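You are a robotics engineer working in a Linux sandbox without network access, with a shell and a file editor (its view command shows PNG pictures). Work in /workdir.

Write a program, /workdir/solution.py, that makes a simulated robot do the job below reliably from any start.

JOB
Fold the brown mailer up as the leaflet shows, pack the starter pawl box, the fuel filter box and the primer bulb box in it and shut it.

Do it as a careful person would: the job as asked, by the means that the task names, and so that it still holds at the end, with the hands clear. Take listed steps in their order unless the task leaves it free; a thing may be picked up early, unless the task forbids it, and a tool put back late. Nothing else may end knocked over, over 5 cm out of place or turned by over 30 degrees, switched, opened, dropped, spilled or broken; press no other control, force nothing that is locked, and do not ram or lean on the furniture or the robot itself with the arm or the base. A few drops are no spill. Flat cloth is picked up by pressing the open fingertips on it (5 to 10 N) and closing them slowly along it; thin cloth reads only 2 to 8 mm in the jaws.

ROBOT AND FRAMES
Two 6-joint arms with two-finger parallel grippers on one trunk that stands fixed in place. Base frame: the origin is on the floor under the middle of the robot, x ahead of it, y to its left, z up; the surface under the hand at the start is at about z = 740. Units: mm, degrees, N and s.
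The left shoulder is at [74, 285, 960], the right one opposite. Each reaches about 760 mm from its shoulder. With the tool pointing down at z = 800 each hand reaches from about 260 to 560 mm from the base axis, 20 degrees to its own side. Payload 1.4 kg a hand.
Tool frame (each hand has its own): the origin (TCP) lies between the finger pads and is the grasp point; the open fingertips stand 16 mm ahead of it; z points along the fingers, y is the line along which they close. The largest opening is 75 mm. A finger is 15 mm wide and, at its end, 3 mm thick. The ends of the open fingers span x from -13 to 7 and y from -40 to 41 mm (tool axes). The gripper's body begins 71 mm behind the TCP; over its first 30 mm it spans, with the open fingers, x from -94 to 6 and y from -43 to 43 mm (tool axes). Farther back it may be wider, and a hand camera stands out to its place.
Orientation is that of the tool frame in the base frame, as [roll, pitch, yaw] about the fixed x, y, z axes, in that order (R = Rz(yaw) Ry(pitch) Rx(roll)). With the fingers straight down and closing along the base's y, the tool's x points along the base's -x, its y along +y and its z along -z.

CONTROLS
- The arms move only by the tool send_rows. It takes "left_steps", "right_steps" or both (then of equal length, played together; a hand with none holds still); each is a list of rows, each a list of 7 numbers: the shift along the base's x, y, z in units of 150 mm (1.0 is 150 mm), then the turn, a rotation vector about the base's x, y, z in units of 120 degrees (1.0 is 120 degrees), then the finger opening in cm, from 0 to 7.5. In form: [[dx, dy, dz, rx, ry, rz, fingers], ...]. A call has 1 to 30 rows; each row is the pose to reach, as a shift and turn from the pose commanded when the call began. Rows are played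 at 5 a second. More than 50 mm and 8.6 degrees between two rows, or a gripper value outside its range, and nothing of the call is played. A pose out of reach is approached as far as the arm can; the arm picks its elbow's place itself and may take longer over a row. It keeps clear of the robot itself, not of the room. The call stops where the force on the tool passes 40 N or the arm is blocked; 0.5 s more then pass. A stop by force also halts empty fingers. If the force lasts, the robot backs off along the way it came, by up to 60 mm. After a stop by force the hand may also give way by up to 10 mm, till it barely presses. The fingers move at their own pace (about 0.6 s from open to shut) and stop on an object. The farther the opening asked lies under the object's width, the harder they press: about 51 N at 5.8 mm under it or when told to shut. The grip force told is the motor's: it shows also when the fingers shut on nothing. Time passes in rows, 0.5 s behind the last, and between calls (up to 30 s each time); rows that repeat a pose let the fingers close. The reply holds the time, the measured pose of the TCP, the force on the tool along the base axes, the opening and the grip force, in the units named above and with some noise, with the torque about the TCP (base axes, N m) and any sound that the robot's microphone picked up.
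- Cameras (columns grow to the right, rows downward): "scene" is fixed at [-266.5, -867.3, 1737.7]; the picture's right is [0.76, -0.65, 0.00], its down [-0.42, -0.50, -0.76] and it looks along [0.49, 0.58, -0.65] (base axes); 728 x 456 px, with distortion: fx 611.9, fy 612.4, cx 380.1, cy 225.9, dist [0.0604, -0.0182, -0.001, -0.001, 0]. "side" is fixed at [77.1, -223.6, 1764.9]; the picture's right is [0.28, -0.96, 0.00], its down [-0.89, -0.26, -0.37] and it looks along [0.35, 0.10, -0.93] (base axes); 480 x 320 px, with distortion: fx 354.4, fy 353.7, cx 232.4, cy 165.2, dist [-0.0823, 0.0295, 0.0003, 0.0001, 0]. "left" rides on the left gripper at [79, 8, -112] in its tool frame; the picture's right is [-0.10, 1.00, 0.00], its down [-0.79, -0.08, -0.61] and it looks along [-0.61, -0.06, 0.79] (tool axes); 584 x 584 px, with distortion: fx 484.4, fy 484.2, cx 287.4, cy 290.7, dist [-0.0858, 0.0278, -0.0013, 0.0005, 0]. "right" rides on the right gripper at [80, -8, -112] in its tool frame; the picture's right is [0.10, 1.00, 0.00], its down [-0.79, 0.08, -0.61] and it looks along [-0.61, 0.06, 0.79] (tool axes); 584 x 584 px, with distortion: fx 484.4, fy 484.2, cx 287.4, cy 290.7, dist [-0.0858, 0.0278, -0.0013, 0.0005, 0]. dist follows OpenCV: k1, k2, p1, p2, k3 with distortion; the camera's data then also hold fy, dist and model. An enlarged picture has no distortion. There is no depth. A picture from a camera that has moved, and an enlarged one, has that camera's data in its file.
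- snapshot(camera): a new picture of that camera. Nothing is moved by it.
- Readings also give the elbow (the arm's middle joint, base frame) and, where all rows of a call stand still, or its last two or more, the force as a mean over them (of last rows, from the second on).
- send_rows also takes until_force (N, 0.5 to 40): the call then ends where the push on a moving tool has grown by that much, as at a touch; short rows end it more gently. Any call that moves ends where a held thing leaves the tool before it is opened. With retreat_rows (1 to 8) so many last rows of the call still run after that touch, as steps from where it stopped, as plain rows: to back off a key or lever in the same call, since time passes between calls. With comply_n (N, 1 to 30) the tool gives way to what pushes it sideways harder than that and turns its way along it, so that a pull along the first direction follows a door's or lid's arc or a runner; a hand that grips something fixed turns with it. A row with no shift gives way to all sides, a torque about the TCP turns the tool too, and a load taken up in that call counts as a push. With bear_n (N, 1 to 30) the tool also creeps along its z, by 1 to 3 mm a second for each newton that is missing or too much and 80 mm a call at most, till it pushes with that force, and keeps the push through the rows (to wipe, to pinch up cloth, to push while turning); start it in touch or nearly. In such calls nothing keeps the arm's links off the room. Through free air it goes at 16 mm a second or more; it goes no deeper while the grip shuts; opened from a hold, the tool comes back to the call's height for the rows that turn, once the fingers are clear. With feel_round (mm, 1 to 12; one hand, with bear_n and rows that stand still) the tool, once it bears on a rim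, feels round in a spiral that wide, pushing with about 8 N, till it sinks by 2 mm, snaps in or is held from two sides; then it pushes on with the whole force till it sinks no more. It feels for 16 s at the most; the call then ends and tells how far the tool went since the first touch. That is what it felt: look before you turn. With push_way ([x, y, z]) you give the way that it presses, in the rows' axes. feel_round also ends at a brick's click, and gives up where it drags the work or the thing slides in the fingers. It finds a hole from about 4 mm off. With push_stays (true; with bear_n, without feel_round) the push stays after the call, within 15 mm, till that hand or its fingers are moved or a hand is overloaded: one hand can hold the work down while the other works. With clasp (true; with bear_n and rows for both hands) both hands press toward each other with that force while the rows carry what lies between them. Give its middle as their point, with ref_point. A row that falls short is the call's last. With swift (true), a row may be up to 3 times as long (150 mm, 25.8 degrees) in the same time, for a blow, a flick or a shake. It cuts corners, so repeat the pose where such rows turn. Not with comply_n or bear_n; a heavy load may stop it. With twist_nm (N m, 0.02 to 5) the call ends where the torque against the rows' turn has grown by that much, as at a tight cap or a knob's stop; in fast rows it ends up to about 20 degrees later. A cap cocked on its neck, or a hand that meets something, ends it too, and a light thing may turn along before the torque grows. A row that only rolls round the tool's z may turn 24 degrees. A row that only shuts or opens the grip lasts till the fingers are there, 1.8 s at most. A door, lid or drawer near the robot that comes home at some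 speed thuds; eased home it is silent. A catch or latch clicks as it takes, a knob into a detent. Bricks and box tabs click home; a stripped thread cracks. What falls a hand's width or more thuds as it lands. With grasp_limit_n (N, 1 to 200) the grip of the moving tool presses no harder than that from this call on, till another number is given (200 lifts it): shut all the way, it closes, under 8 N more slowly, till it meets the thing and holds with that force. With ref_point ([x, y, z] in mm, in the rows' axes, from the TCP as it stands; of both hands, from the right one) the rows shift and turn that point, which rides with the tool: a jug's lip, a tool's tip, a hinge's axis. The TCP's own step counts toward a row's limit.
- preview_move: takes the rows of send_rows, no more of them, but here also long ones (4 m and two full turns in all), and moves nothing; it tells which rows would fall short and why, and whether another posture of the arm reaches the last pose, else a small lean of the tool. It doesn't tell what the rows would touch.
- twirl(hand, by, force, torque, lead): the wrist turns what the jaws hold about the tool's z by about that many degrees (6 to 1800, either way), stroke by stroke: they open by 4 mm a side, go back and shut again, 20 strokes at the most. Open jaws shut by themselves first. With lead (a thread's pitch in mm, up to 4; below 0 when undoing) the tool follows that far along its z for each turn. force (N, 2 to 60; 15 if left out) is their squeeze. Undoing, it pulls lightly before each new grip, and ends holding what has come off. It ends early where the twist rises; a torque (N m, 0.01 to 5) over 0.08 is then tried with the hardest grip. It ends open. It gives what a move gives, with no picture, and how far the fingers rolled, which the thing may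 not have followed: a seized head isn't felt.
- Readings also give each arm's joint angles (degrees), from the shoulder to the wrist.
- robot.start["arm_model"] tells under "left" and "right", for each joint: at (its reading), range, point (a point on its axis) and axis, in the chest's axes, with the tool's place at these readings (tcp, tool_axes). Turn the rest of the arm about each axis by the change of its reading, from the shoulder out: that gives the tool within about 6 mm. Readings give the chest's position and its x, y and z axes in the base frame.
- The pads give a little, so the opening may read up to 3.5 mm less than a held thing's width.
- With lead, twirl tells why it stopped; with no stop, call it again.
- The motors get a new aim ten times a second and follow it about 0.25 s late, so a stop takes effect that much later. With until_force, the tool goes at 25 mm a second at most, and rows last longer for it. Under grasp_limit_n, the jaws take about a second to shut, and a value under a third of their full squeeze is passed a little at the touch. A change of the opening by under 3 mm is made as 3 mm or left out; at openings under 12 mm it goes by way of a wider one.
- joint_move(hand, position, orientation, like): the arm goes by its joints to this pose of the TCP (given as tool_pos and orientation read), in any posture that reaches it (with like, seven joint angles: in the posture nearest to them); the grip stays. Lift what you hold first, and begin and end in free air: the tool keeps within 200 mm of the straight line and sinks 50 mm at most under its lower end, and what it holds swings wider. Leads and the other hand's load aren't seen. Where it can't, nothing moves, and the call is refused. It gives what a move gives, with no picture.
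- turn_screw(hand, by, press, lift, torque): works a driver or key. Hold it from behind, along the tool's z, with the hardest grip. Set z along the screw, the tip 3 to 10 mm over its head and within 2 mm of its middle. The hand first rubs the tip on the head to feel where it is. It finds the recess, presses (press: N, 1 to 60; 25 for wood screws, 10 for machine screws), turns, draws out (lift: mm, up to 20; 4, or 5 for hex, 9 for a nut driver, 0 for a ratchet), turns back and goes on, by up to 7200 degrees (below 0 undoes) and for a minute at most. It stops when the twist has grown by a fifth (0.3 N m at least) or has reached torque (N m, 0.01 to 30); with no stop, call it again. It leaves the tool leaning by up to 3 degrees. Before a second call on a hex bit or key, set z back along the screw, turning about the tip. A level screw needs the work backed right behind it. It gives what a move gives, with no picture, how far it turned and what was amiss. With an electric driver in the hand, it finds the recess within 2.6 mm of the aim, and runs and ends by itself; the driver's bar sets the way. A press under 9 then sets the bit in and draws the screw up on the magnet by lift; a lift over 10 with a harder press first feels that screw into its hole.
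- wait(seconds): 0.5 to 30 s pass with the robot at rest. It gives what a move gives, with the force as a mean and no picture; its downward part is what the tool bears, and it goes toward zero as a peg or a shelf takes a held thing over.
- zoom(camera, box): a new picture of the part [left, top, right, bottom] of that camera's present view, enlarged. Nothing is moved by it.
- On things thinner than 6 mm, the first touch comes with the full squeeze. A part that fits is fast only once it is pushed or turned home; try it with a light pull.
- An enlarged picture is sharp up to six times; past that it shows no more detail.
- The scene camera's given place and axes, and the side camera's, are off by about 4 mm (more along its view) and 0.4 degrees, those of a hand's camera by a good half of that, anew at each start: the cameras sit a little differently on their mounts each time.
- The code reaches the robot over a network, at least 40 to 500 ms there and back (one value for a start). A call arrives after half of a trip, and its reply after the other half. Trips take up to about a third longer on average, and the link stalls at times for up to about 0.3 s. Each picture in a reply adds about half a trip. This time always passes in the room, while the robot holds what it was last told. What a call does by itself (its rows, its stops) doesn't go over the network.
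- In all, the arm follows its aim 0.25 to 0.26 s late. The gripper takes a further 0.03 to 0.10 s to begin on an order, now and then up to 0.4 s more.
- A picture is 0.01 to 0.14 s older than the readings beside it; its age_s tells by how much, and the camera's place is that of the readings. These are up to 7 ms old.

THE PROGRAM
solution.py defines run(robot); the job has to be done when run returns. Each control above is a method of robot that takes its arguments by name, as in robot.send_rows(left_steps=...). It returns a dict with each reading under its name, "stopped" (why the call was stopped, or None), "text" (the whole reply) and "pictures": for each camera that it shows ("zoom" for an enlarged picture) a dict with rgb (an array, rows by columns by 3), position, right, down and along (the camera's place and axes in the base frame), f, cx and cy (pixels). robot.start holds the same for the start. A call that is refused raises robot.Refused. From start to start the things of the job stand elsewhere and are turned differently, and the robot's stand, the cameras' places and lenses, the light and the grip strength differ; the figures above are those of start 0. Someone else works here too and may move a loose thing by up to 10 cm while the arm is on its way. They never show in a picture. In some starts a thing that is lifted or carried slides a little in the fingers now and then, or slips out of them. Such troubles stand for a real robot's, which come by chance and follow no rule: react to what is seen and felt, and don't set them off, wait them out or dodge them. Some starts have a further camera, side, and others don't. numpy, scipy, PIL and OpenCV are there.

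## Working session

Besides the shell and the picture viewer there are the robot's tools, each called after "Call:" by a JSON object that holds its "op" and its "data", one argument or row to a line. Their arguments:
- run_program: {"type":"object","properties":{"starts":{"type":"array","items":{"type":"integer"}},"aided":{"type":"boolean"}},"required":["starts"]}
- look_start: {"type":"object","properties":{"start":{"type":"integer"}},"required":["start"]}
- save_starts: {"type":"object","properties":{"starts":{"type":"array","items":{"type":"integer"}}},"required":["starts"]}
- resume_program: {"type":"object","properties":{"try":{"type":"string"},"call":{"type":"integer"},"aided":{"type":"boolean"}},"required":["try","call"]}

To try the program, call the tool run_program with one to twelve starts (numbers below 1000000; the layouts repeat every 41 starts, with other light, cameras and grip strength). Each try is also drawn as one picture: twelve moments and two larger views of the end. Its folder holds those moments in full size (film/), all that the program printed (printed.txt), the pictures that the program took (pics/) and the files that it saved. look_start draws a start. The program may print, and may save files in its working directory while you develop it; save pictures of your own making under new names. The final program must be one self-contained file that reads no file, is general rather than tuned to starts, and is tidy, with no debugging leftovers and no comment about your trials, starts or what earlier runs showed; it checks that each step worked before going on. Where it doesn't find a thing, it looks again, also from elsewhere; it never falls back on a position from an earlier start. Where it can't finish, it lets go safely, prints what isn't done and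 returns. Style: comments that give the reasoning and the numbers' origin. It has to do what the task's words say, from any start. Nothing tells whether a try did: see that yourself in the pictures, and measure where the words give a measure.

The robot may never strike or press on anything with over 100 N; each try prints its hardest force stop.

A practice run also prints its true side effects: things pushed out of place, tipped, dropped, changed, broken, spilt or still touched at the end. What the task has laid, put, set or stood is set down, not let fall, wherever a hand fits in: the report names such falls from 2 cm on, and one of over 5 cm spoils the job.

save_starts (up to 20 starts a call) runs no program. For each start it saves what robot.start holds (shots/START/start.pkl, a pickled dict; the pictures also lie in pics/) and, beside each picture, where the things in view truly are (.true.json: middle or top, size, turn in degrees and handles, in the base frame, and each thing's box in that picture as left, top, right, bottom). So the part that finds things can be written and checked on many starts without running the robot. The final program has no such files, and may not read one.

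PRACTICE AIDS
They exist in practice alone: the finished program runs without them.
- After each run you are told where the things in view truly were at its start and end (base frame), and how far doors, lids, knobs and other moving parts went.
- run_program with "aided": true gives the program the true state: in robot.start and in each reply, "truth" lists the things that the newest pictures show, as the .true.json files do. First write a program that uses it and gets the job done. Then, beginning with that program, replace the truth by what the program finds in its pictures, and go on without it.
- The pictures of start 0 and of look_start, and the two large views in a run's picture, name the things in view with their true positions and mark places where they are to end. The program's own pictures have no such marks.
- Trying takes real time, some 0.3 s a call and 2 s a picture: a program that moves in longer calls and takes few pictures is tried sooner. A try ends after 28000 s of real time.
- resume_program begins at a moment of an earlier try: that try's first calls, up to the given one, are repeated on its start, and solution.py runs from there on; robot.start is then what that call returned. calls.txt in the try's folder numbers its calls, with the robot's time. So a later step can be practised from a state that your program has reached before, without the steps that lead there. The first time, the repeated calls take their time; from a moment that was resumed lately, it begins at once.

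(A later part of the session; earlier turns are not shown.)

```bash
cd /workdir; wc -l src/*.py dev/*; cat src/a_geo.py src/b_rig.py
```

```text
    198 src/a_geo.py
    221 src/b_rig.py
     99 src/c_card.py
    253 src/d_cam.py
    165 src/e_box.py
    230 src/f_job.py
    269 src/g_fold.py
    110 src/h_lid.py
     33 src/i_pack.py
     29 dev/apex.py
  19353 dev/cal.pkl
     29 dev/cal1.py
     30 dev/cal2.py
     46 dev/cal3.py
     28 dev/cal4.py
     49 dev/clear.py
     29 dev/common.py
     39 dev/dry.py
     17 dev/e_roll.py
     34 dev/e_scoop.py
      7 dev/geo.py
     94 dev/harness.py
     17 dev/kin.py
     23 dev/kp.py
     14 dev/kp2.py
     18 dev/lay.py
    116 dev/lib0.py
     14 dev/load.py
      5 dev/mk.sh
     23 dev/mont.py
     11 dev/plot.py
  19600 dev/rect.png
      3 dev/show.sh
     79 dev/vis.py
  41285 total
import cv2
import numpy as np
from scipy.optimize import least_squares
from scipy.spatial import cKDTree
from scipy.spatial.transform import Rotation

BENCH = 740.0
UP = np.array([0.0, 0.0, 1.0])
BACKWARD = np.array([-1.0, 0.0, 0.0])
HANDS = ("left", "right")


class Trouble(Exception):
    """A step did not work and could not be put right."""


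# ---------------------------------------------------------------- geometry

def unit(v):
    v = np.asarray(v, float)
    return v / np.linalg.norm(v)


def turn(axis, degrees):
    return cv2.Rodrigues(unit(axis) * np.radians(degrees))[0]


def rotvec(R):
    return Rotation.from_matrix(R).as_rotvec()


def sind(a):
    return np.sin(np.radians(a))


def cosd(a):
    return np.cos(np.radians(a))


def wrap(a, period=360.0):
    return (a + period / 2) % period - period / 2


def cross(a, b):
    return np.array([a[1] * b[2] - a[2] * b[1], a[2] * b[0] - a[0] * b[2], a[0] * b[1] - a[1] * b[0]])


def heading(degrees):
    return np.array([cosd(degrees), sind(degrees), 0])


def partner(name):
    return "left" if name == "right" else "right"


def tool_axes(z, x=None, y=None):
    """Tool orientation with the fingers along z and its x (or y) as near to the given one as can be."""
    z = unit(z)
    if x is None:
        x = cross(y, z)
    x = unit(np.asarray(x, float) - np.dot(x, z) * z)
    return np.stack([x, cross(z, x), z], 1)


# ---------------------------------------------------------------- one arm

# Link lengths from robot.start["arm_model"]. Poses are those of the fingertips' middle, 16 mm ahead of the TCP.
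SHOULDER_OUT, UPPER_ARM, FOREARM, FOREARM_DROP, WRIST, TIP_ALONG, TIP_ASIDE = 20, 264, 245, 60, 74, 182.3, 44
TIP_AHEAD = 16.0


def mount_point(side):
    return np.array([60.0, 300.0 * side, 960.0])


def chain(side, q):
    """Fingertip pose, joint points and joint axes for six joint angles in radians."""
    out = np.array([np.cos(q[0]), np.sin(q[0]), 0])
    across = np.array([-out[1], out[0], 0])

    def ray(a):
        return np.sin(a) * out + np.cos(a) * UP

    base = mount_point(side)
    shoulder = base + SHOULDER_OUT * out
    elbow = shoulder + UPPER_ARM * ray(q[1])
    knuckle = elbow + FOREARM * ray(q[1] + q[2]) + FOREARM_DROP * ray(q[1] + q[2] - np.pi / 2)
    link = ray(q[1] + q[2] + q[3])
    wrist = knuckle + WRIST * link
    z = np.cos(q[4]) * link + np.sin(q[4]) * across
    x0 = cross(across, link)
    x = np.cos(q[5]) * x0 + np.sin(q[5]) * cross(z, x0)
    return (wrist + TIP_ASIDE * x + TIP_ALONG * z, np.stack([x, cross(z, x), z], 1),
            np.array([base, shoulder, elbow, knuckle, wrist, wrist]),
            np.array([UP, across, across, across, -x0, z]))


def inverse(side, P, R):
    """Joint angles (elbow up) for a fingertip pose, or None when it is too far away."""
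    w = P - TIP_ASIDE * R[:, 0] - TIP_ALONG * R[:, 2] - mount_point(side)
    swing = np.arctan2(w[1], w[0])
    out = np.array([np.cos(swing), np.sin(swing), 0])
    across = np.array([-out[1], out[0], 0])
    z = R[:, 2]
    pitch = np.arctan2(-z @ out, -z[2])
    link = -np.sin(pitch) * out - np.cos(pitch) * UP
    knuckle = w - WRIST * link
    r, h = knuckle @ out - SHOULDER_OUT, knuckle[2]
    span, fore = np.hypot(r, h), np.hypot(FOREARM, FOREARM_DROP)
    if not 60 < span < UPPER_ARM + fore:
        return None
    lift = np.arctan2(r, h) - np.arccos((UPPER_ARM ** 2 + span ** 2 - fore ** 2) / (2 * UPPER_ARM * span))
    bend = np.arccos((span ** 2 - UPPER_ARM ** 2 - fore ** 2) / (2 * UPPER_ARM * fore)) + np.arctan2(FOREARM_DROP, FOREARM)
    x0 = cross(across, link)
    return np.array([swing, lift, bend, pitch - lift - bend + np.pi, np.arcsin(np.clip(z @ across, -1, 1)),
                     np.arctan2(cross(x0, R[:, 0]) @ z, x0 @ R[:, 0])])


# Joint ranges from the arm model; the swing is kept to the front and the elbow off its straight end.
LOW = np.radians([-110, -60, 22, -88, -88, -118])
HIGH = np.radians([110, 115, 172, 88, 88, 118])


def margin(q):
    """Degrees left to the nearest joint limit (negative beyond it)."""
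    return -90.0 if q is None else float(np.degrees(np.minimum(q - LOW, HIGH - q).min()))


def body_clearance(side, q):
    """Room (mm) left before the robot refuses a pose as too near its own chest plate or column.

    The balls round the hand and the two boxes were fitted to preview_move's answers; they hold to about 7 mm.
    """
    P, R, points, _ = chain(side, q)
    balls = np.array([[90, 10 * side, -139, 48], [-12, 45, -72, 59], [-12, -45, -72, 59], [0, 37, -13, 47], [0, -37, -13, 47]])
    centres, radii = np.vstack([P + balls[:, :3] @ R.T, points[[4, 3]]]), np.r_[balls[:, 3], 69, 82]
    return min((np.linalg.norm(np.maximum(np.maximum(low - centres, centres - high), 0), axis=1) - radii).min()
               for low, high in np.array([[[-200, -416, 814], [130, 416, 840]], [[-200, -40, 0], [5, 40, 2000]]]))


# Balls (x, y, z, radius in the fingertips' frame) that cover a finger and the rest of the hand, measured in pictures.
FINGER_BALLS = np.array([(0, 2, -5, 6), (-8, 4, -22, 13), (-9, 9, -42, 16), (-34, 9, -50, 14), (-8, 13, -66, 16),
                         (-45, 13, -68, 16), (-80, 13, -73, 17)], float)
HAND_BALLS = np.array([(x, y, -87, 18) for x in (-9, -44, -79) for y in (-27, 27)] + [
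    (-44, 0, -125, 31), (-44, 0, -160, 31), (-82, 0, -110, 19), (20, 2, -135, 7), (50, 5, -135, 7), (86, 8, -137, 19)], float)


def arm_balls(side, q, opening):
    """Centres and radii of balls that cover the hand, the wrist with its motor and the forearm."""
    P, R, points, axes = chain(side, q)
    finger = FINGER_BALLS + [0, opening / 2, 0, 0]
    balls = np.vstack([finger, finger * [1, -1, 1, 1], HAND_BALLS * [1, side, 1, 1]])
    wrist = points[4] + np.outer([0, 38, 74], axes[4])
    forearm = np.linspace(points[3], points[2], 6)
    return np.vstack([P + balls[:, :3] @ R.T, wrist, forearm]), np.r_[balls[:, 3], 36, 35, 35, 50, [42] * 5]


def weight_torques(side, q):
    """Rough joint torques (N m) from the links' own weight, which bends the arm a little."""
    P, R, points, axes = chain(side, q)
    masses = ((1.2, (points[1] + points[2]) / 2, 1), (1.0, (points[2] + points[3]) / 2, 2),
              (0.4, points[4], 3), (0.9, P + R @ [-35, 0, -116], 5))
    torques = np.zeros(6)
    for mass, at, last in masses:
        arm = at - points[:last + 1]
        torques[:last + 1] += 9.81e-3 * mass * (arm[:, 0] * axes[:last + 1, 1] - arm[:, 1] * axes[:last + 1, 0])
    return torques


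class ArmModel:
    """Maps the joint readings of one arm to where its fingertips and camera truly are.

    The numbers are: six joint zero errors, a shift and a tilt of the whole arm, six joint flexibilities (degrees
    per N m), and a shift and a turn of the camera on its mount. Their means and spreads were measured by fitting
    this model to hand-camera pictures of the flat blank.
    """

    MEAN = np.array([0, 0, 0, 0, 0, 0, 0, 0, -2, 0, -1.25, 0, .06, .10, .55, .8, .7, 0, 0, 0, 0, 0, 0])
    SPREAD = np.array([1, .7, .7, 3, 3, 4, 8, 6, 4, .3, .3, .001, .03, .04, .15, .25, .4, 2, 2, 1.5, .2, .2, .2])
    PLAY = np.radians([.12, .02, 0, .02, .03, .05])  # gear play: the link trails its motor by this much

    def __init__(self, side, numbers=None):
        self.side = side
        x = self.numbers = self.MEAN.copy() if numbers is None else numbers
        self.zero, self.shift, self.flex = np.radians(x[:6]), x[6:9], np.radians(x[11:17])
        self.tilt = Rotation.from_rotvec(np.radians([x[9], x[10], 0])).as_matrix()
        self.camera_shift, self.camera_turn = x[17:20], Rotation.from_rotvec(np.radians(x[20:23])).as_matrix()

    def pose(self, q, way=0, torques=None):
        torques = weight_torques(self.side, q) if torques is None else torques
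        P, R = chain(self.side, q + self.zero + self.flex * torques - self.PLAY * way)[:2]
        base = mount_point(self.side)
        return base + self.tilt @ (P - base) + self.shift, self.tilt @ R

    def joints(self, P, R):
        base = mount_point(self.side)
        q = inverse(self.side, base + self.tilt.T @ (P - self.shift - base), self.tilt.T @ R)
        return None if q is None else q - self.zero - self.flex * weight_torques(self.side, q - self.zero)


# ---------------------------------------------------------------- moving the arms

# The joints act as springs (N m per radian) behind some friction (the angle by which each trails its aim).
STIFFNESS = np.array([80.0, 80, 80, 10, 10, 10])
FRICTION = np.radians([.23, .7, .45, .45, .45, .33])
OPEN = 75.0


class Step:
    """A point on a hand's way: fingertip place, tool axes, opening, and the force to exert there."""

    def __init__(self, P=None, R=None, opening=None, push=(0, 0, 0), finger=0, moment=(0, 0, 0)):
        self.P = None if P is None else np.asarray(P, float)
        self.push = np.r_[push, moment] if len(push) == 3 else push
        self.R, self.opening, self.finger = R, opening, finger


class Arm:
    def __init__(self, name):
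        self.name, self.side = name, 1 if name == "left" else -1
        self.model = ArmModel(self.side)
        self.q = self.goal = self.aim = None  # joint angles: as read, as wanted, as commanded
        self.way, self.moved = np.zeros(6), np.zeros(6)
        self.step = None
        self.opening = self.gap = OPEN

    def read(self, reply):
        R = Rotation.from_euler("xyz", reply[self.name + "_orientation"], degrees=True).as_matrix()
        self.read_pose = np.array(reply[self.name + "_tool_pos"]) + TIP_AHEAD * R[:, 2], R
        q = inverse(self.side, *self.read_pose)
        if q is None:
            a = np.array(reply[self.name + "_joint angles"])
            q = np.radians([-self.side * a[0], a[1], a[3], a[4], self.side * (a[5] - 90), -self.side * a[6]])
        if self.q is not None:
            self.moved = np.where(abs(q - self.q) > np.radians(.1), np.sign(q - self.q), self.moved)
        self.q, self.gap = q, reply[self.name + "_opening"]
        self.force = np.array(reply[self.name + "_ft_force"])

    def pose(self):
        return self.model.pose(self.q, self.moved, weight_torques(self.side, self.q) - self.strain())

    def strain(self):
        """Joint torques beyond friction: what the arm presses with."""
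        if self.aim is None:
            return np.zeros(6)
        lag = self.aim - self.q
        return STIFFNESS * (lag - np.clip(lag, -FRICTION, FRICTION))

    def push(self):
        """The force at the fingertips that best explains the strain."""
        P, _, points, axes = chain(self.side, self.q)
        scatter = STIFFNESS * FRICTION
        return np.linalg.lstsq(np.cross(axes, P - points) / 1000 / scatter[:, None], self.strain() / scatter, rcond=None)[0]

    def load(self, q, push):
        """Joint torques that give the fingertips this push."""
        P, _, points, axes = chain(self.side, q)
        return np.c_[np.cross(axes, P - points), axes][:, :len(push)] @ push / 1000

    def give(self, way):
        """How many mm the fingertips yield for each newton along this way."""
        torques = self.load(self.q, way)
        return 1000 * torques @ (torques * (1 / STIFFNESS + self.model.flex))

    def command(self, q, push):
        """The aim that brings the joints to q: ahead of it by their friction and by the spring the push needs."""
        change = q - self.goal
        moving = abs(change) > np.radians(.08)
        self.way = np.where(moving, np.sign(change), self.way)
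        self.goal = np.where(moving, q, self.goal)
        give = self.load(q, push) * (1 / STIFFNESS + self.model.flex)
        aim = q + self.way * (FRICTION + ArmModel.PLAY) + give
        return np.clip(aim, LOW + np.radians(.7), HIGH - np.radians(.7))


class Rig:
    """Both arms, moved in true coordinates."""

    def __init__(self, robot):
        self.robot = robot
        self.arms = {name: Arm(name) for name in HANDS}
        self.heard = []
        self.take(robot.start)

    def take(self, reply):
        self.reply = reply
        for arm in self.arms.values():
            arm.read(reply)
        self.heard += [line for line in reply["text"].split("\n") if line.startswith("heard")]

    def jump(self, name, P, R):
        """Go by the joints through free air; this also tells exactly what the arm's aim is."""
        arm = self.arms[name]
        q = arm.model.joints(np.asarray(P, float), R)
        tip, axes = chain(arm.side, q)[:2]
        a = np.degrees(q)
        self.take(self.robot.joint_move(
            hand=name, position=(tip - TIP_AHEAD * axes[:, 2]).tolist(),
            orientation=Rotation.from_matrix(axes).as_euler("xyz", degrees=True).tolist(),
            like=[-arm.side * a[0], a[1], 0, a[2], a[3], 90 + arm.side * a[4], -arm.side * a[5]]))
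        arm.goal, arm.aim, arm.way = q, q, np.zeros(6)
        arm.step = Step(np.asarray(P, float), R, arm.opening)

    def move(self, speed=20.0, pause=0, by_joints=False, **ways):
        """Lead the hands through their steps together, at about `speed` mm a row. Tells whether all was played."""
        options = {k: ways.pop(k) for k in list(ways) if k not in HANDS}
        ways = {name: way if isinstance(way, list) else [way] for name, way in ways.items()}
        rows = {name: [] for name in ways}
        for k in range(max(len(way) for way in ways.values())):
            legs = {name: self.leg(name, way[min(k, len(way) - 1)]) for name, way in ways.items()}
            count = max(self.length(name, *leg, speed, by_joints) for name, leg in legs.items())
            for name, (a, b) in legs.items():
                arm = self.arms[name]
                for f in np.arange(1, count + 1) / count:
                    if by_joints:
                        q = (1 - f) * self.solve(name, a.P, a.R) + f * self.solve(name, b.P, b.R)
                    else:
                        R = Rotation.from_rotvec(f * rotvec(b.R @ a.R.T)).as_matrix() @ a.R
                        q = self.solve(name, a.P + f * (b.P - a.P), R)
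                    rows[name].append((arm.command(q, a.push + f * (b.push - a.push)), b.opening))
                arm.step = b
        return self.play({name: r + r[-1:] * pause for name, r in rows.items()}, **options)

    def lead(self, name, steps, most=20.0, **options):
        """Follow steps under a load that is only roughly known: each is aimed beyond by what the last ones fell short."""
        beyond = np.zeros(3)
        for step in steps:
            self.move(**{name: Step(step.P + beyond, step.R, step.opening, step.push, step.finger)}, **options)
            self.note(f'lead {beyond}', name)
            beyond = beyond - .7 * (self.miss(name) + beyond)
            beyond *= min(1, most / np.linalg.norm(beyond))

    def leg(self, name, step):
        a = self.arms[name].step
        R = a.R if step.R is None else step.R
        opening = a.opening if step.opening is None else step.opening
        P = a.P if step.P is None else np.asarray(step.P, float) - step.finger * opening / 2 * R[:, 1]
        return a, Step(P, R, opening, step.push)

    def length(self, name, a, b, speed, by_joints):
        far = np.linalg.norm(b.P - a.P) + 2.5 * np.linalg.norm(b.push[:3] - a.push[:3])
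        angle = np.linalg.norm(rotvec(b.R @ a.R.T))
        if by_joints:
            angle = abs(self.solve(name, a.P, a.R) - self.solve(name, b.P, b.R)).max()
        return int(max(1, np.ceil(far / speed), np.ceil(np.degrees(angle) / min(7, speed / 3))))

    def solve(self, name, P, R):
        q = self.arms[name].model.joints(P, R)
        if margin(q) < -3:
            raise Trouble(f"the {name} hand cannot reach {np.round(P)}")
        return np.clip(q, LOW + np.radians(1), HIGH - np.radians(1))

    def play(self, rows, **options):
        """Send joint aims as rows, split so that none exceeds the 50 mm and 8.6 degrees allowed."""
        def tcp(name, q):
            P, R = chain(self.arms[name].side, q)[:2]
            return P - TIP_AHEAD * R[:, 2], R

        for name, part in rows.items():
            room = min(body_clearance(self.arms[name].side, q) for q, _ in part)
            if room < 5:
                print("NEAR BODY", name, room)
        fine = {name: [] for name in rows}
        before = {name: self.arms[name].aim for name in rows}
        for k in range(len(next(iter(rows.values())))):
            ends = [(tcp(name, before[name]), tcp(name, rows[name][k][0])) for name in rows]
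            count = int(max(max(np.linalg.norm(b[0] - a[0]) / 44, np.linalg.norm(rotvec(b[1] @ a[1].T)) / .13) for a, b in ends)) + 1
            for name in rows:
                q, opening = rows[name][k]
                fine[name] += [(before[name] + (q - before[name]) * i / count, opening) for i in range(1, count + 1)]
                before[name] = q
        for first in range(0, len(next(iter(fine.values()))), 30):
            steps = {}
            for name, part in fine.items():
                arm, part = self.arms[name], part[first:first + 30]
                P0, R0 = tcp(name, arm.aim)
                poses = [(*tcp(name, q), opening) for q, opening in part]
                steps[name + "_steps"] = [[*((P - P0) / 150).tolist(), *(np.degrees(rotvec(R @ R0.T)) / 120).tolist(), float(opening) / 10]
                                          for P, R, opening in poses]
                arm.aim, arm.opening = part[-1]
            self.take(self.robot.send_rows(**steps, **options))
            if self.reply["stopped"] or "out of reach" in self.reply["text"]:
                self.lost_track(HANDS if self.reply["stopped"] else fine)
                return False
        return True

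    def lost_track(self, names):
        """After a stop the aim is where the arm stands."""
        print("STOP", self.reply["stopped"], [l for l in self.reply["text"].split("\n") if "reach" in l])
        for name in names:
            arm = self.arms[name]
            arm.goal, arm.aim, arm.way = arm.q, arm.q, np.zeros(6)
            arm.step = Step(*arm.pose(), arm.opening)

    def miss(self, name):
        """How far the fingertips are from where they were sent."""
        arm = self.arms[name]
        return arm.pose()[0] - arm.step.P

    def settle(self, *names, within=1.5, tries=4):
        """In free air: nudge the joints until the fingertips are where they were sent.

        Friction scatters, so a nudge starts out too weak and grows only for a joint that has not got there.
        """
        effort = {name: np.zeros(6) for name in names}
        for _ in range(tries):
            rows = {}
            for name in names:
                arm = self.arms[name]
                if np.linalg.norm(self.miss(name)) < within:
                    continue
                arm.goal = self.solve(name, arm.step.P, arm.step.R)
                error = arm.goal + ArmModel.PLAY * arm.moved - arm.q
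                way = np.sign(error) * (abs(error) > np.radians([.1, .1, .1, .15, .15, .3]))
                arm.way = effort[name] = way * np.where(way * effort[name] > 0, abs(effort[name]) + .3, .75)
                rows[name] = [(np.where(way == 0, arm.q, arm.goal + arm.way * (FRICTION + ArmModel.PLAY)), arm.opening)]
            if not rows:
                return
            self.play(rows)
```

```bash
cd /workdir; cat src/c_card.py src/d_cam.py
```

```text
# ---------------------------------------------------------------- the mailer's shape

# Mailer frame: origin under the middle of the floor panel, u to the right, v to the back, z up. Outlines and creases
# were measured in pictures of the flat blank. Each entry: parent, a point of the crease, the way the panel extends
# from it, and its outline.
THICK = 3.0
MID = THICK / 2


def mirrored(half):
    return half + [(-u, v) for u, v in half[::-1] if u]


def panel_table():
    table = {
        "floor": (None, (0, 0), (0, 0), [(98.3, -56.6), (98.3, 56.6), (-98.3, 56.6), (-98.3, -56.6)]),
        "front": ("floor", (0, -56.5), (0, -1), mirrored([(0, -108.5), (5.3, -110), (9.2, -113.8), (10.7, -119.2), (95.1, -119.2), (95.1, -56.6)])),
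        "back": ("floor", (0, 56.5), (0, 1), mirrored([(95.1, 56.6), (95.1, 119.6)])),
        "lid": ("back", (0, 119.6), (0, 1), mirrored([(87.6, 119.6), (87.6, 229.2)])),
        "tuck": ("lid", (0, 229.2), (0, 1), mirrored([(82.5, 229.2), (82.5, 264.2), (81.2, 272.2), (76.3, 279.4), (68.8, 284.1), (61.3, 285.5)])),
    }
    for s, tag in ((1, "R"), (-1, "L")):
        def add(name, parent, crease, outline):
            points = [(s * u, v) for u, v in outline]
            table[name + tag] = (parent, (s * crease, 0), (s, 0), points if s > 0 else points[::-1])

        ear = [(95.1, 59.8), (143.3, 59.8), (146.8, 63.6), (146.8, 101.2), (122.2, 115.2), (95.1, 117.5)]
        inner = [(168.2, -53.4), (228.7, -50.7), (228.7, -40.5), (231.4, -38.6), (231.4, -20.4), (228.7, -18.6)]
        add("outer", "floor", 98.3, [(98.3, -56.8), (103.3, -57.7), (161.2, -57.7), (161.2, 57.7), (103.3, 57.7), (98.3, 56.8)])
        add("top", "outer" + tag, 161.2, [(161.2, -53.7), (168.2, -53.4), (168.2, 53.4), (161.2, 53.7)])
        add("inner", "top" + tag, 168.2, inner + [(u, -v) for u, v in inner[::-1]])
        add("backear", "back", 94.9, ear)
        add("frontear", "front", 94.9, [(u, -v) for u, v in ear[::-1]])
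        add("wing", "lid", 87.0, [(87.6, 122.2), (95.3, 123.3), (105.3, 127.7), (114.5, 134.2), (123.1, 142.8), (132, 154.4),
                                  (140.8, 168.7), (140.8, 203.2), (87.6, 222.2)])
    return table


def panel_points(outline, spacing):
    """Points along a panel's border and all over it, on its middle plane."""
    outline = np.array(outline, np.float32)
    border = [np.linspace(a, b, int(np.linalg.norm(b - a) / spacing) + 2) for a, b in zip(outline, np.roll(outline, -1, 0))]
    grid = np.mgrid[-235:235:spacing, -120:290:spacing].reshape(2, -1).T
    points = np.vstack(border + [p for p in grid if cv2.pointPolygonTest(outline, tuple(map(float, p)), False) > 0])
    return np.c_[points, np.full(len(points), MID)]


PANELS = panel_table()
PANEL_POINTS = {name: panel_points(panel[3], 8) for name, panel in PANELS.items()}
PANEL_FACES = {name: np.array([[(u, v, z) for u, v in panel[3]] for z in (0, THICK)]) for name, panel in PANELS.items()}


class Mailer:
    """Where the mailer lies and how far each crease is bent."""

    def __init__(self, x, y, yaw, angles=None):
        self.x, self.y, self.yaw = x, y, yaw
        self.angles = dict.fromkeys(PANELS, 0.0) | (angles or {})
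        self.axes = turn(UP, yaw)

    def place(self):
        return np.array([self.x, self.y, self.yaw])

    def bent(self, **angles):
        return Mailer(*self.place(), self.angles | angles)

    def toward(self, goal, share):
        change = goal.place() - self.place()
        return Mailer(*(self.place() + share * np.r_[change[:2], wrap(change[2])]), self.angles)

    def at(self, u, v, z=0.0):
        return np.array([self.x, self.y, BENCH]) + self.axes @ [u, v, z]

    def way(self, u, v, z=0.0):
        return self.axes @ [u, v, z]

    def local(self, P):
        return (np.asarray(P, float) - self.at(0, 0)) @ self.axes

    def frames(self):
        """For each panel the turn and shift that take its flat (u, v, z) to the room."""
        out = {}
        for name, (parent, crease, outward, _) in PANELS.items():
            if parent is None:
                out[name] = self.axes, self.at(0, 0)
                continue
            R, t = out[parent]
            bend = turn([outward[1], -outward[0], 0], self.angles[name])
            pivot = np.array([*crease, MID])
            out[name] = R @ bend, t + R @ (pivot - bend @ pivot)
        return out

    def points(self):
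        return np.vstack([PANEL_POINTS[name] @ R.T + shift for name, (R, shift) in self.frames().items()])

    def faces(self):
        return [face for name, (R, shift) in self.frames().items() for face in PANEL_FACES[name] @ R.T + shift]


# ---------------------------------------------------------------- cameras

OTHER, TEAL, CARD, YELLOW, BLUE, GREEN = range(6)


def colour_classes(rgb):
    """Sort pixels by their log colour ratios. Taking these relative to the teal bench removes the camera's cast."""
    logs = np.log(rgb + 8)
    red, blue = logs[..., 0] - logs[..., 1], logs[..., 2] - logs[..., 1]
    bench = (abs(red + .38) < .21) & (abs(blue) < .2) & (rgb[..., 1] > 60)
    cast = (np.median(red[bench]), np.median(blue[bench])) if bench.sum() > 2000 else (-.28, -.03)
    red, blue = red - cast[0], blue - cast[1]
    # measured centres: card (.49, -.3), yellow (.45, -.9), blue (-.2, .55), green (-.3, -.45), grey (.3, 0)
    kinds = np.select([rgb.max(2) < 32, (blue < -.62) & (red > .2) & (red < -.75 * blue), (blue > .3) & (red < .2), (blue < -.27) & (red < .03),
                       (red > .35) & (blue < -.15), (red < .17) & (red > -.3) & (abs(blue) < .17)], [OTHER, YELLOW, BLUE, GREEN, CARD, TEAL], OTHER)
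    return kinds.astype(np.uint8)


class View:
    """One picture with its camera."""

    def __init__(self, picture):
        self.rgb = picture["rgb"]
        self.K = np.array([[picture["f"], 0, picture["cx"]], [0, picture.get("fy", picture["f"]), picture["cy"]], [0, 0, 1.0]])
        self.dist = np.array(picture.get("dist", [0] * 5), float)
        U, _, Vt = np.linalg.svd(np.array([picture["right"], picture["down"], picture["along"]], float).T)
        self.C, self.R = np.array(picture["position"], float), U @ Vt
        self.smooth = cv2.GaussianBlur(self.rgb.astype(np.float32), (0, 0), 0.8)
        self.kind = colour_classes(self.smooth)
        self.hidden = np.zeros(self.kind.shape, bool)

    def project(self, X):
        c = (np.asarray(X, float) - self.C) @ self.R
        depth = np.maximum(c[..., 2], 1.0)
        x, y = c[..., 0] / depth, c[..., 1] / depth
        k1, k2, p1, p2, k3 = self.dist
        r2 = np.minimum(x * x + y * y, 1.5)
        gain = 1 + r2 * (k1 + r2 * (k2 + r2 * k3))
        x, y = x * gain + 2 * p1 * x * y + p2 * (r2 + 2 * x * x), y * gain + p1 * (r2 + 2 * y * y) + 2 * p2 * x * y
        return np.stack([self.K[0, 0] * x + self.K[0, 2], self.K[1, 1] * y + self.K[1, 2]], -1)

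    def rays(self, pixels):
        """Viewing directions in the camera's own axes."""
        flat = cv2.undistortPointsIter(np.asarray(pixels, float).reshape(-1, 1, 2), self.K, self.dist, None, None, (3, 20, 1e-6))
        return np.c_[flat.reshape(-1, 2), np.ones(len(flat))]

    def on_level(self, pixels, z):
        """Where the rays through these pixels come down to the height z."""
        ways = self.rays(pixels) @ self.R.T
        return self.C + ways * (z - self.C[2]) / np.minimum(ways[:, 2:], -.01)

    def kind_at(self, X):
        """The colour class at which each point is seen; -1 where it is out of sight."""
        x, y = np.clip(self.project(X), -5, 5000).astype(np.float32).transpose(2, 0, 1)
        return cv2.remap(np.where(self.hidden, -1, self.kind.astype(np.int16)), x, y, cv2.INTER_NEAREST, borderValue=-1)

    def silhouette(self, faces):
        mask = np.zeros(self.kind.shape, np.uint8)
        corners = np.round(np.clip(self.project(np.vstack(faces)), -3000, 3000) * 16).astype(np.int32)
        for outline in np.split(corners, np.cumsum([len(face) for face in faces])[:-1]):
            cv2.fillPoly(mask, [outline], 255, cv2.LINE_AA, 4)
        return mask

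    def hide_balls(self, centres, radii):
        mask = np.zeros(self.hidden.shape, np.uint8)
        ahead = (centres - self.C) @ self.R
        for pixel, (x, y, depth), radius in zip(self.project(centres), ahead, radii):
            if depth > .6 * np.hypot(x, y) and depth > radius:
                cv2.circle(mask, tuple(pixel.astype(int).tolist()), int(self.K[0, 0] * (radius + 20) / depth), 1, -1)
        self.hidden |= (mask > 0) & (self.kind == OTHER)

    def hide_own_fingers(self, P, R, opening):
        mask = np.zeros(self.hidden.shape, np.uint8)
        for s in (-1, 1):
            corners = [(x, s * (opening / 2 + y), z) for x, thick, z in ((6, 3, 0), (-4, 3, 0), (7, 28, -72), (-60, 20, -72)) for y in (0, thick)]
            cv2.fillConvexPoly(mask, cv2.convexHull(self.project(P + np.array(corners) @ R.T).astype(np.int32)), 1)
        mask[int(.76 * len(mask)):] = 1  # the fingers' rail
        self.hidden |= cv2.dilate(mask, np.ones((17, 17), np.uint8)) > 0
        self.tip_pixels = self.project(P + np.array([[5, s * (opening / 2 + 1.6), 0] for s in (-1, 1)]) @ R.T)


def card_outline(view):
    """Sub-pixel points on the border of the brown card, with their outward normals."""
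    f = view.smooth
    warmth = f[..., 0] - f[..., 2]
    chroma = warmth / (f.sum(2) + 30)
    likely = (chroma > 0.12) & (f[..., 0] > 70) & ~view.hidden
    if likely.sum() < 200:
        return np.zeros((0, 2)), np.zeros((0, 2))
    level = np.median(warmth[likely])
    card = ((chroma > 0.6 * np.median(chroma[likely])) & (warmth > 0.4 * level)).astype(np.uint8)
    loops = [c[:, 0] for c in cv2.findContours(card, cv2.RETR_LIST, cv2.CHAIN_APPROX_NONE)[0] if len(c) > 15]
    if not loops:
        return np.zeros((0, 2)), np.zeros((0, 2))
    x, y = np.vstack(loops).T
    soft = cv2.GaussianBlur(warmth, (0, 0), 1.0)
    slope = np.c_[cv2.Sobel(soft, cv2.CV_32F, 1, 0)[y, x], cv2.Sobel(soft, cv2.CV_32F, 0, 1)[y, x]] / 8
    steep = np.linalg.norm(slope, axis=1)
    height, width = warmth.shape
    keep = (steep > level * 0.06) & (x > 4) & (y > 4) & (x < width - 5) & (y < height - 5) & ~view.hidden[y, x]
    pixels, normals = np.c_[x, y][keep].astype(np.float32), -slope[keep] / steep[keep, None]
    if not keep.any():
        return pixels, normals
    offsets = np.arange(-3, 3.01, 0.5, dtype=np.float32)
    probe = pixels[:, None] + offsets[None, :, None] * normals[:, None]
    fall = np.maximum(-np.diff(cv2.remap(f[..., 0], probe[..., 0], probe[..., 1], cv2.INTER_LINEAR)), 0) ** 3 + 1e-6
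    return pixels + ((fall @ (offsets[:-1] + .25)) / fall.sum(1))[:, None] * normals, normals


def flat_border():
    """Points and outward normals all round the flat blank and its four slots."""
    shapes = [np.array(p[3], np.float32) for p in PANELS.values()]
    slots = [np.array([(88.9, 17.9), (88.9, 41.4), (93.5, 41.4), (93.5, 17.9)], np.float32)[::su * sv] * np.float32([su, sv])
             for su in (1, -1) for sv in (1, -1)]
    points, normals = [], []
    for k, loop in enumerate(shapes + slots):
        for a, b in zip(loop, np.roll(loop, -1, 0)):
            count = max(1, int(np.linalg.norm(b - a) * 2))
            normal = unit([b[1] - a[1], a[0] - b[0]])
            for p in a + (np.arange(count)[:, None] + .5) / count * (b - a):
                beyond = tuple(map(float, p + 0.7 * normal))
                if k >= len(shapes) or all(cv2.pointPolygonTest(s, beyond, False) < 0 for s in shapes):
                    points.append(p)
                    normals.append(normal)
    return np.array(points), np.array(normals)


BORDER, BORDER_NORMALS = flat_border()
BORDER_TREE = cKDTree(np.hstack([BORDER, 6 * BORDER_NORMALS]))
AHEAD = np.array([0, 0, 150.0])  # a camera's place is expressed at this point before it, where the fingers work


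def camera_over_blank(view, mailer, spread=(15, 5)):
    """Pose of the camera in the flat blank's frame, from the blank's outline; None if it does not fit."""
    pixels, normals = card_outline(view)
    if len(pixels) < 100:
        return None
    rays, beside = view.rays(pixels), view.rays(pixels + np.c_[-normals[:, 1], normals[:, 0]])
    C0, R0 = mailer.local(view.C), mailer.axes.T @ view.R
    prior = np.diag(np.repeat([spread[0], np.radians(spread[1])], 3) ** -2.0)

    def pose(x):
        R = Rotation.from_rotvec(x[3:]).as_matrix() @ R0
        return C0 + (R0 - R) @ AHEAD + x[:3], R

    def on_card(x, r):
        C, R = pose(x)
        d = r @ R.T
        depth = (THICK - C[2]) / np.minimum(d[:, 2], -1e-3)
        return C[:2] + depth[:, None] * d[:, :2], depth

    x = np.zeros(6)
    typical = np.median(on_card(x, rays)[1])
    grain = max(1.0, typical / view.K[0, 0] / .6)
    for scale in (25, 15, 10, 6, 4, 2, 1, .6, .5, .5):
        scale = max(scale, grain / 2)
        a, depth = on_card(x, rays)
        along = on_card(x, beside)[0] - a
        outward = np.c_[-along[:, 1], along[:, 0]] / np.linalg.norm(along, axis=1)[:, None]
        i = BORDER_TREE.query(np.hstack([a, 6 * outward]))[1]
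        ok = (depth < 3 * typical) & ((outward * BORDER_NORMALS[i]).sum(1) > .7) & (np.linalg.norm(a - BORDER[i], axis=1) < 3 * scale + 1)
        if ok.sum() < 60:
            return None
        i, near = i[ok], min(typical, 200 * grain) / depth[ok]

        def gaps(x):
            return ((on_card(x, rays[ok])[0] - BORDER[i]) * BORDER_NORMALS[i]).sum(1) * near

        e = gaps(x)
        weight = 1 / np.hypot(scale, e) / 3
        J = np.stack([(gaps(x + 1e-5 * d) - e) / 1e-5 for d in np.eye(6)], 1) * weight[:, None]
        information = J.T @ J + prior
        x = x - np.linalg.solve(information, J.T @ (e * weight) + prior @ x)
    close = abs(e) < grain
    if close.sum() < 200 or np.sqrt(np.mean(np.minimum(abs(e) / grain, 1) ** 2)) > .42:
        return None
    return (*pose(x), np.linalg.inv(information))


def fingertip_rays(view):
    """Viewing directions of the two open fingers' points, dark against the card; None where they don't stand out."""
    brightness = view.smooth.max(2)
    found = []
    for x0, y0 in (view.tip_pixels - [30, 28]).astype(int):
        window = brightness[y0:y0 + 70, x0:x0 + 60]
        light, dark = np.median(window[:12]), np.percentile(window[45:], 10)
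        if light < 1.7 * dark or window[:12].min() < 0.75 * light:
            return None
        _, labels, stats, _ = cv2.connectedComponentsWithStats((window < (light + dark) / 2).astype(np.uint8))
        finger = labels == 1 + stats[1:, 4].argmax()
        top = np.flatnonzero(finger.sum(1) >= 3)[0]
        if top > 55:
            return None
        found.append([x0 + np.flatnonzero(finger[top + 2]).mean(), y0 + top])
    return view.rays(found)


class Stance:
    """How an arm stood, and how its camera sat on it by the readings, when it took a picture."""

    def __init__(self, arm, view):
        P, R = chain(arm.side, arm.q)[:2]
        self.name, self.q, self.way, self.opening = arm.name, arm.q, arm.moved, arm.gap
        self.torques = weight_torques(arm.side, arm.q)
        self.C, self.R = R.T @ (view.C - P), R.T @ view.R

    def camera(self, model):
        P, R = model.pose(self.q, self.way, self.torques)
        return P + R @ (self.C + model.camera_shift), R @ model.camera_turn @ self.R


class Sample:
    """One calibration picture: the arm's stance, its camera's pose over the blank and where it saw the fingertips."""

    def __init__(self, view, fit):
        self.stance, self.tips = view.stance, fingertip_rays(view)
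        self.C, self.R, covariance = fit
        # what the model cannot explain: about 0.7 mm and 0.2 degrees
        self.whiten = np.linalg.inv(np.linalg.cholesky(covariance + np.diag(np.repeat([.7, np.radians(.2)], 3) ** 2)))


def calibrate(arms, samples, mailer, spread=(6, 6, .6)):
    """Fit both arms' models and the blank's place to the samples. Gives the blank and each sample's misfit."""
    n = len(ArmModel.MEAN)

    def unpack(x):
        models = {name: ArmModel(arms[name].side, ArmModel.MEAN + ArmModel.SPREAD * x[k * n:k * n + n]) for k, name in enumerate(HANDS)}
        return models, Mailer(*(np.array([mailer.x, mailer.y, mailer.yaw]) + x[-3:] * spread))

    def misfits(x):
        models, blank = unpack(x)
        out = []
        for s in samples:
            model = models[s.stance.name]
            C, R = s.stance.camera(model)
            R = blank.axes.T @ R
            pose = s.whiten @ np.r_[blank.local(C) - s.C + (R - s.R) @ AHEAD, rotvec(R @ s.R.T)]
            tips = np.zeros(4)
            if s.tips is not None:
                points = np.array([[5.7, side * (s.stance.opening / 2 + 1.6), 0] for side in (-1, 1)])
                seen = (points - s.stance.C - model.camera_shift) @ model.camera_turn @ s.stance.R
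                tips = (seen[:, :2] - seen[:, 2:] * s.tips[:, :2]).ravel() / .8
            out.append(np.r_[pose, tips])
        return np.array(out)

    start = np.r_[np.concatenate([(arms[name].model.numbers - ArmModel.MEAN) / ArmModel.SPREAD for name in HANDS]), 0, 0, 0]
    x = least_squares(lambda x: np.r_[misfits(x).ravel(), x], start, loss="soft_l1", f_scale=2, ftol=1e-3).x
    models, blank = unpack(x)
    for name in HANDS:
        arms[name].model = models[name]
    return blank, np.linalg.norm(misfits(x)[:, :6], axis=1)
```

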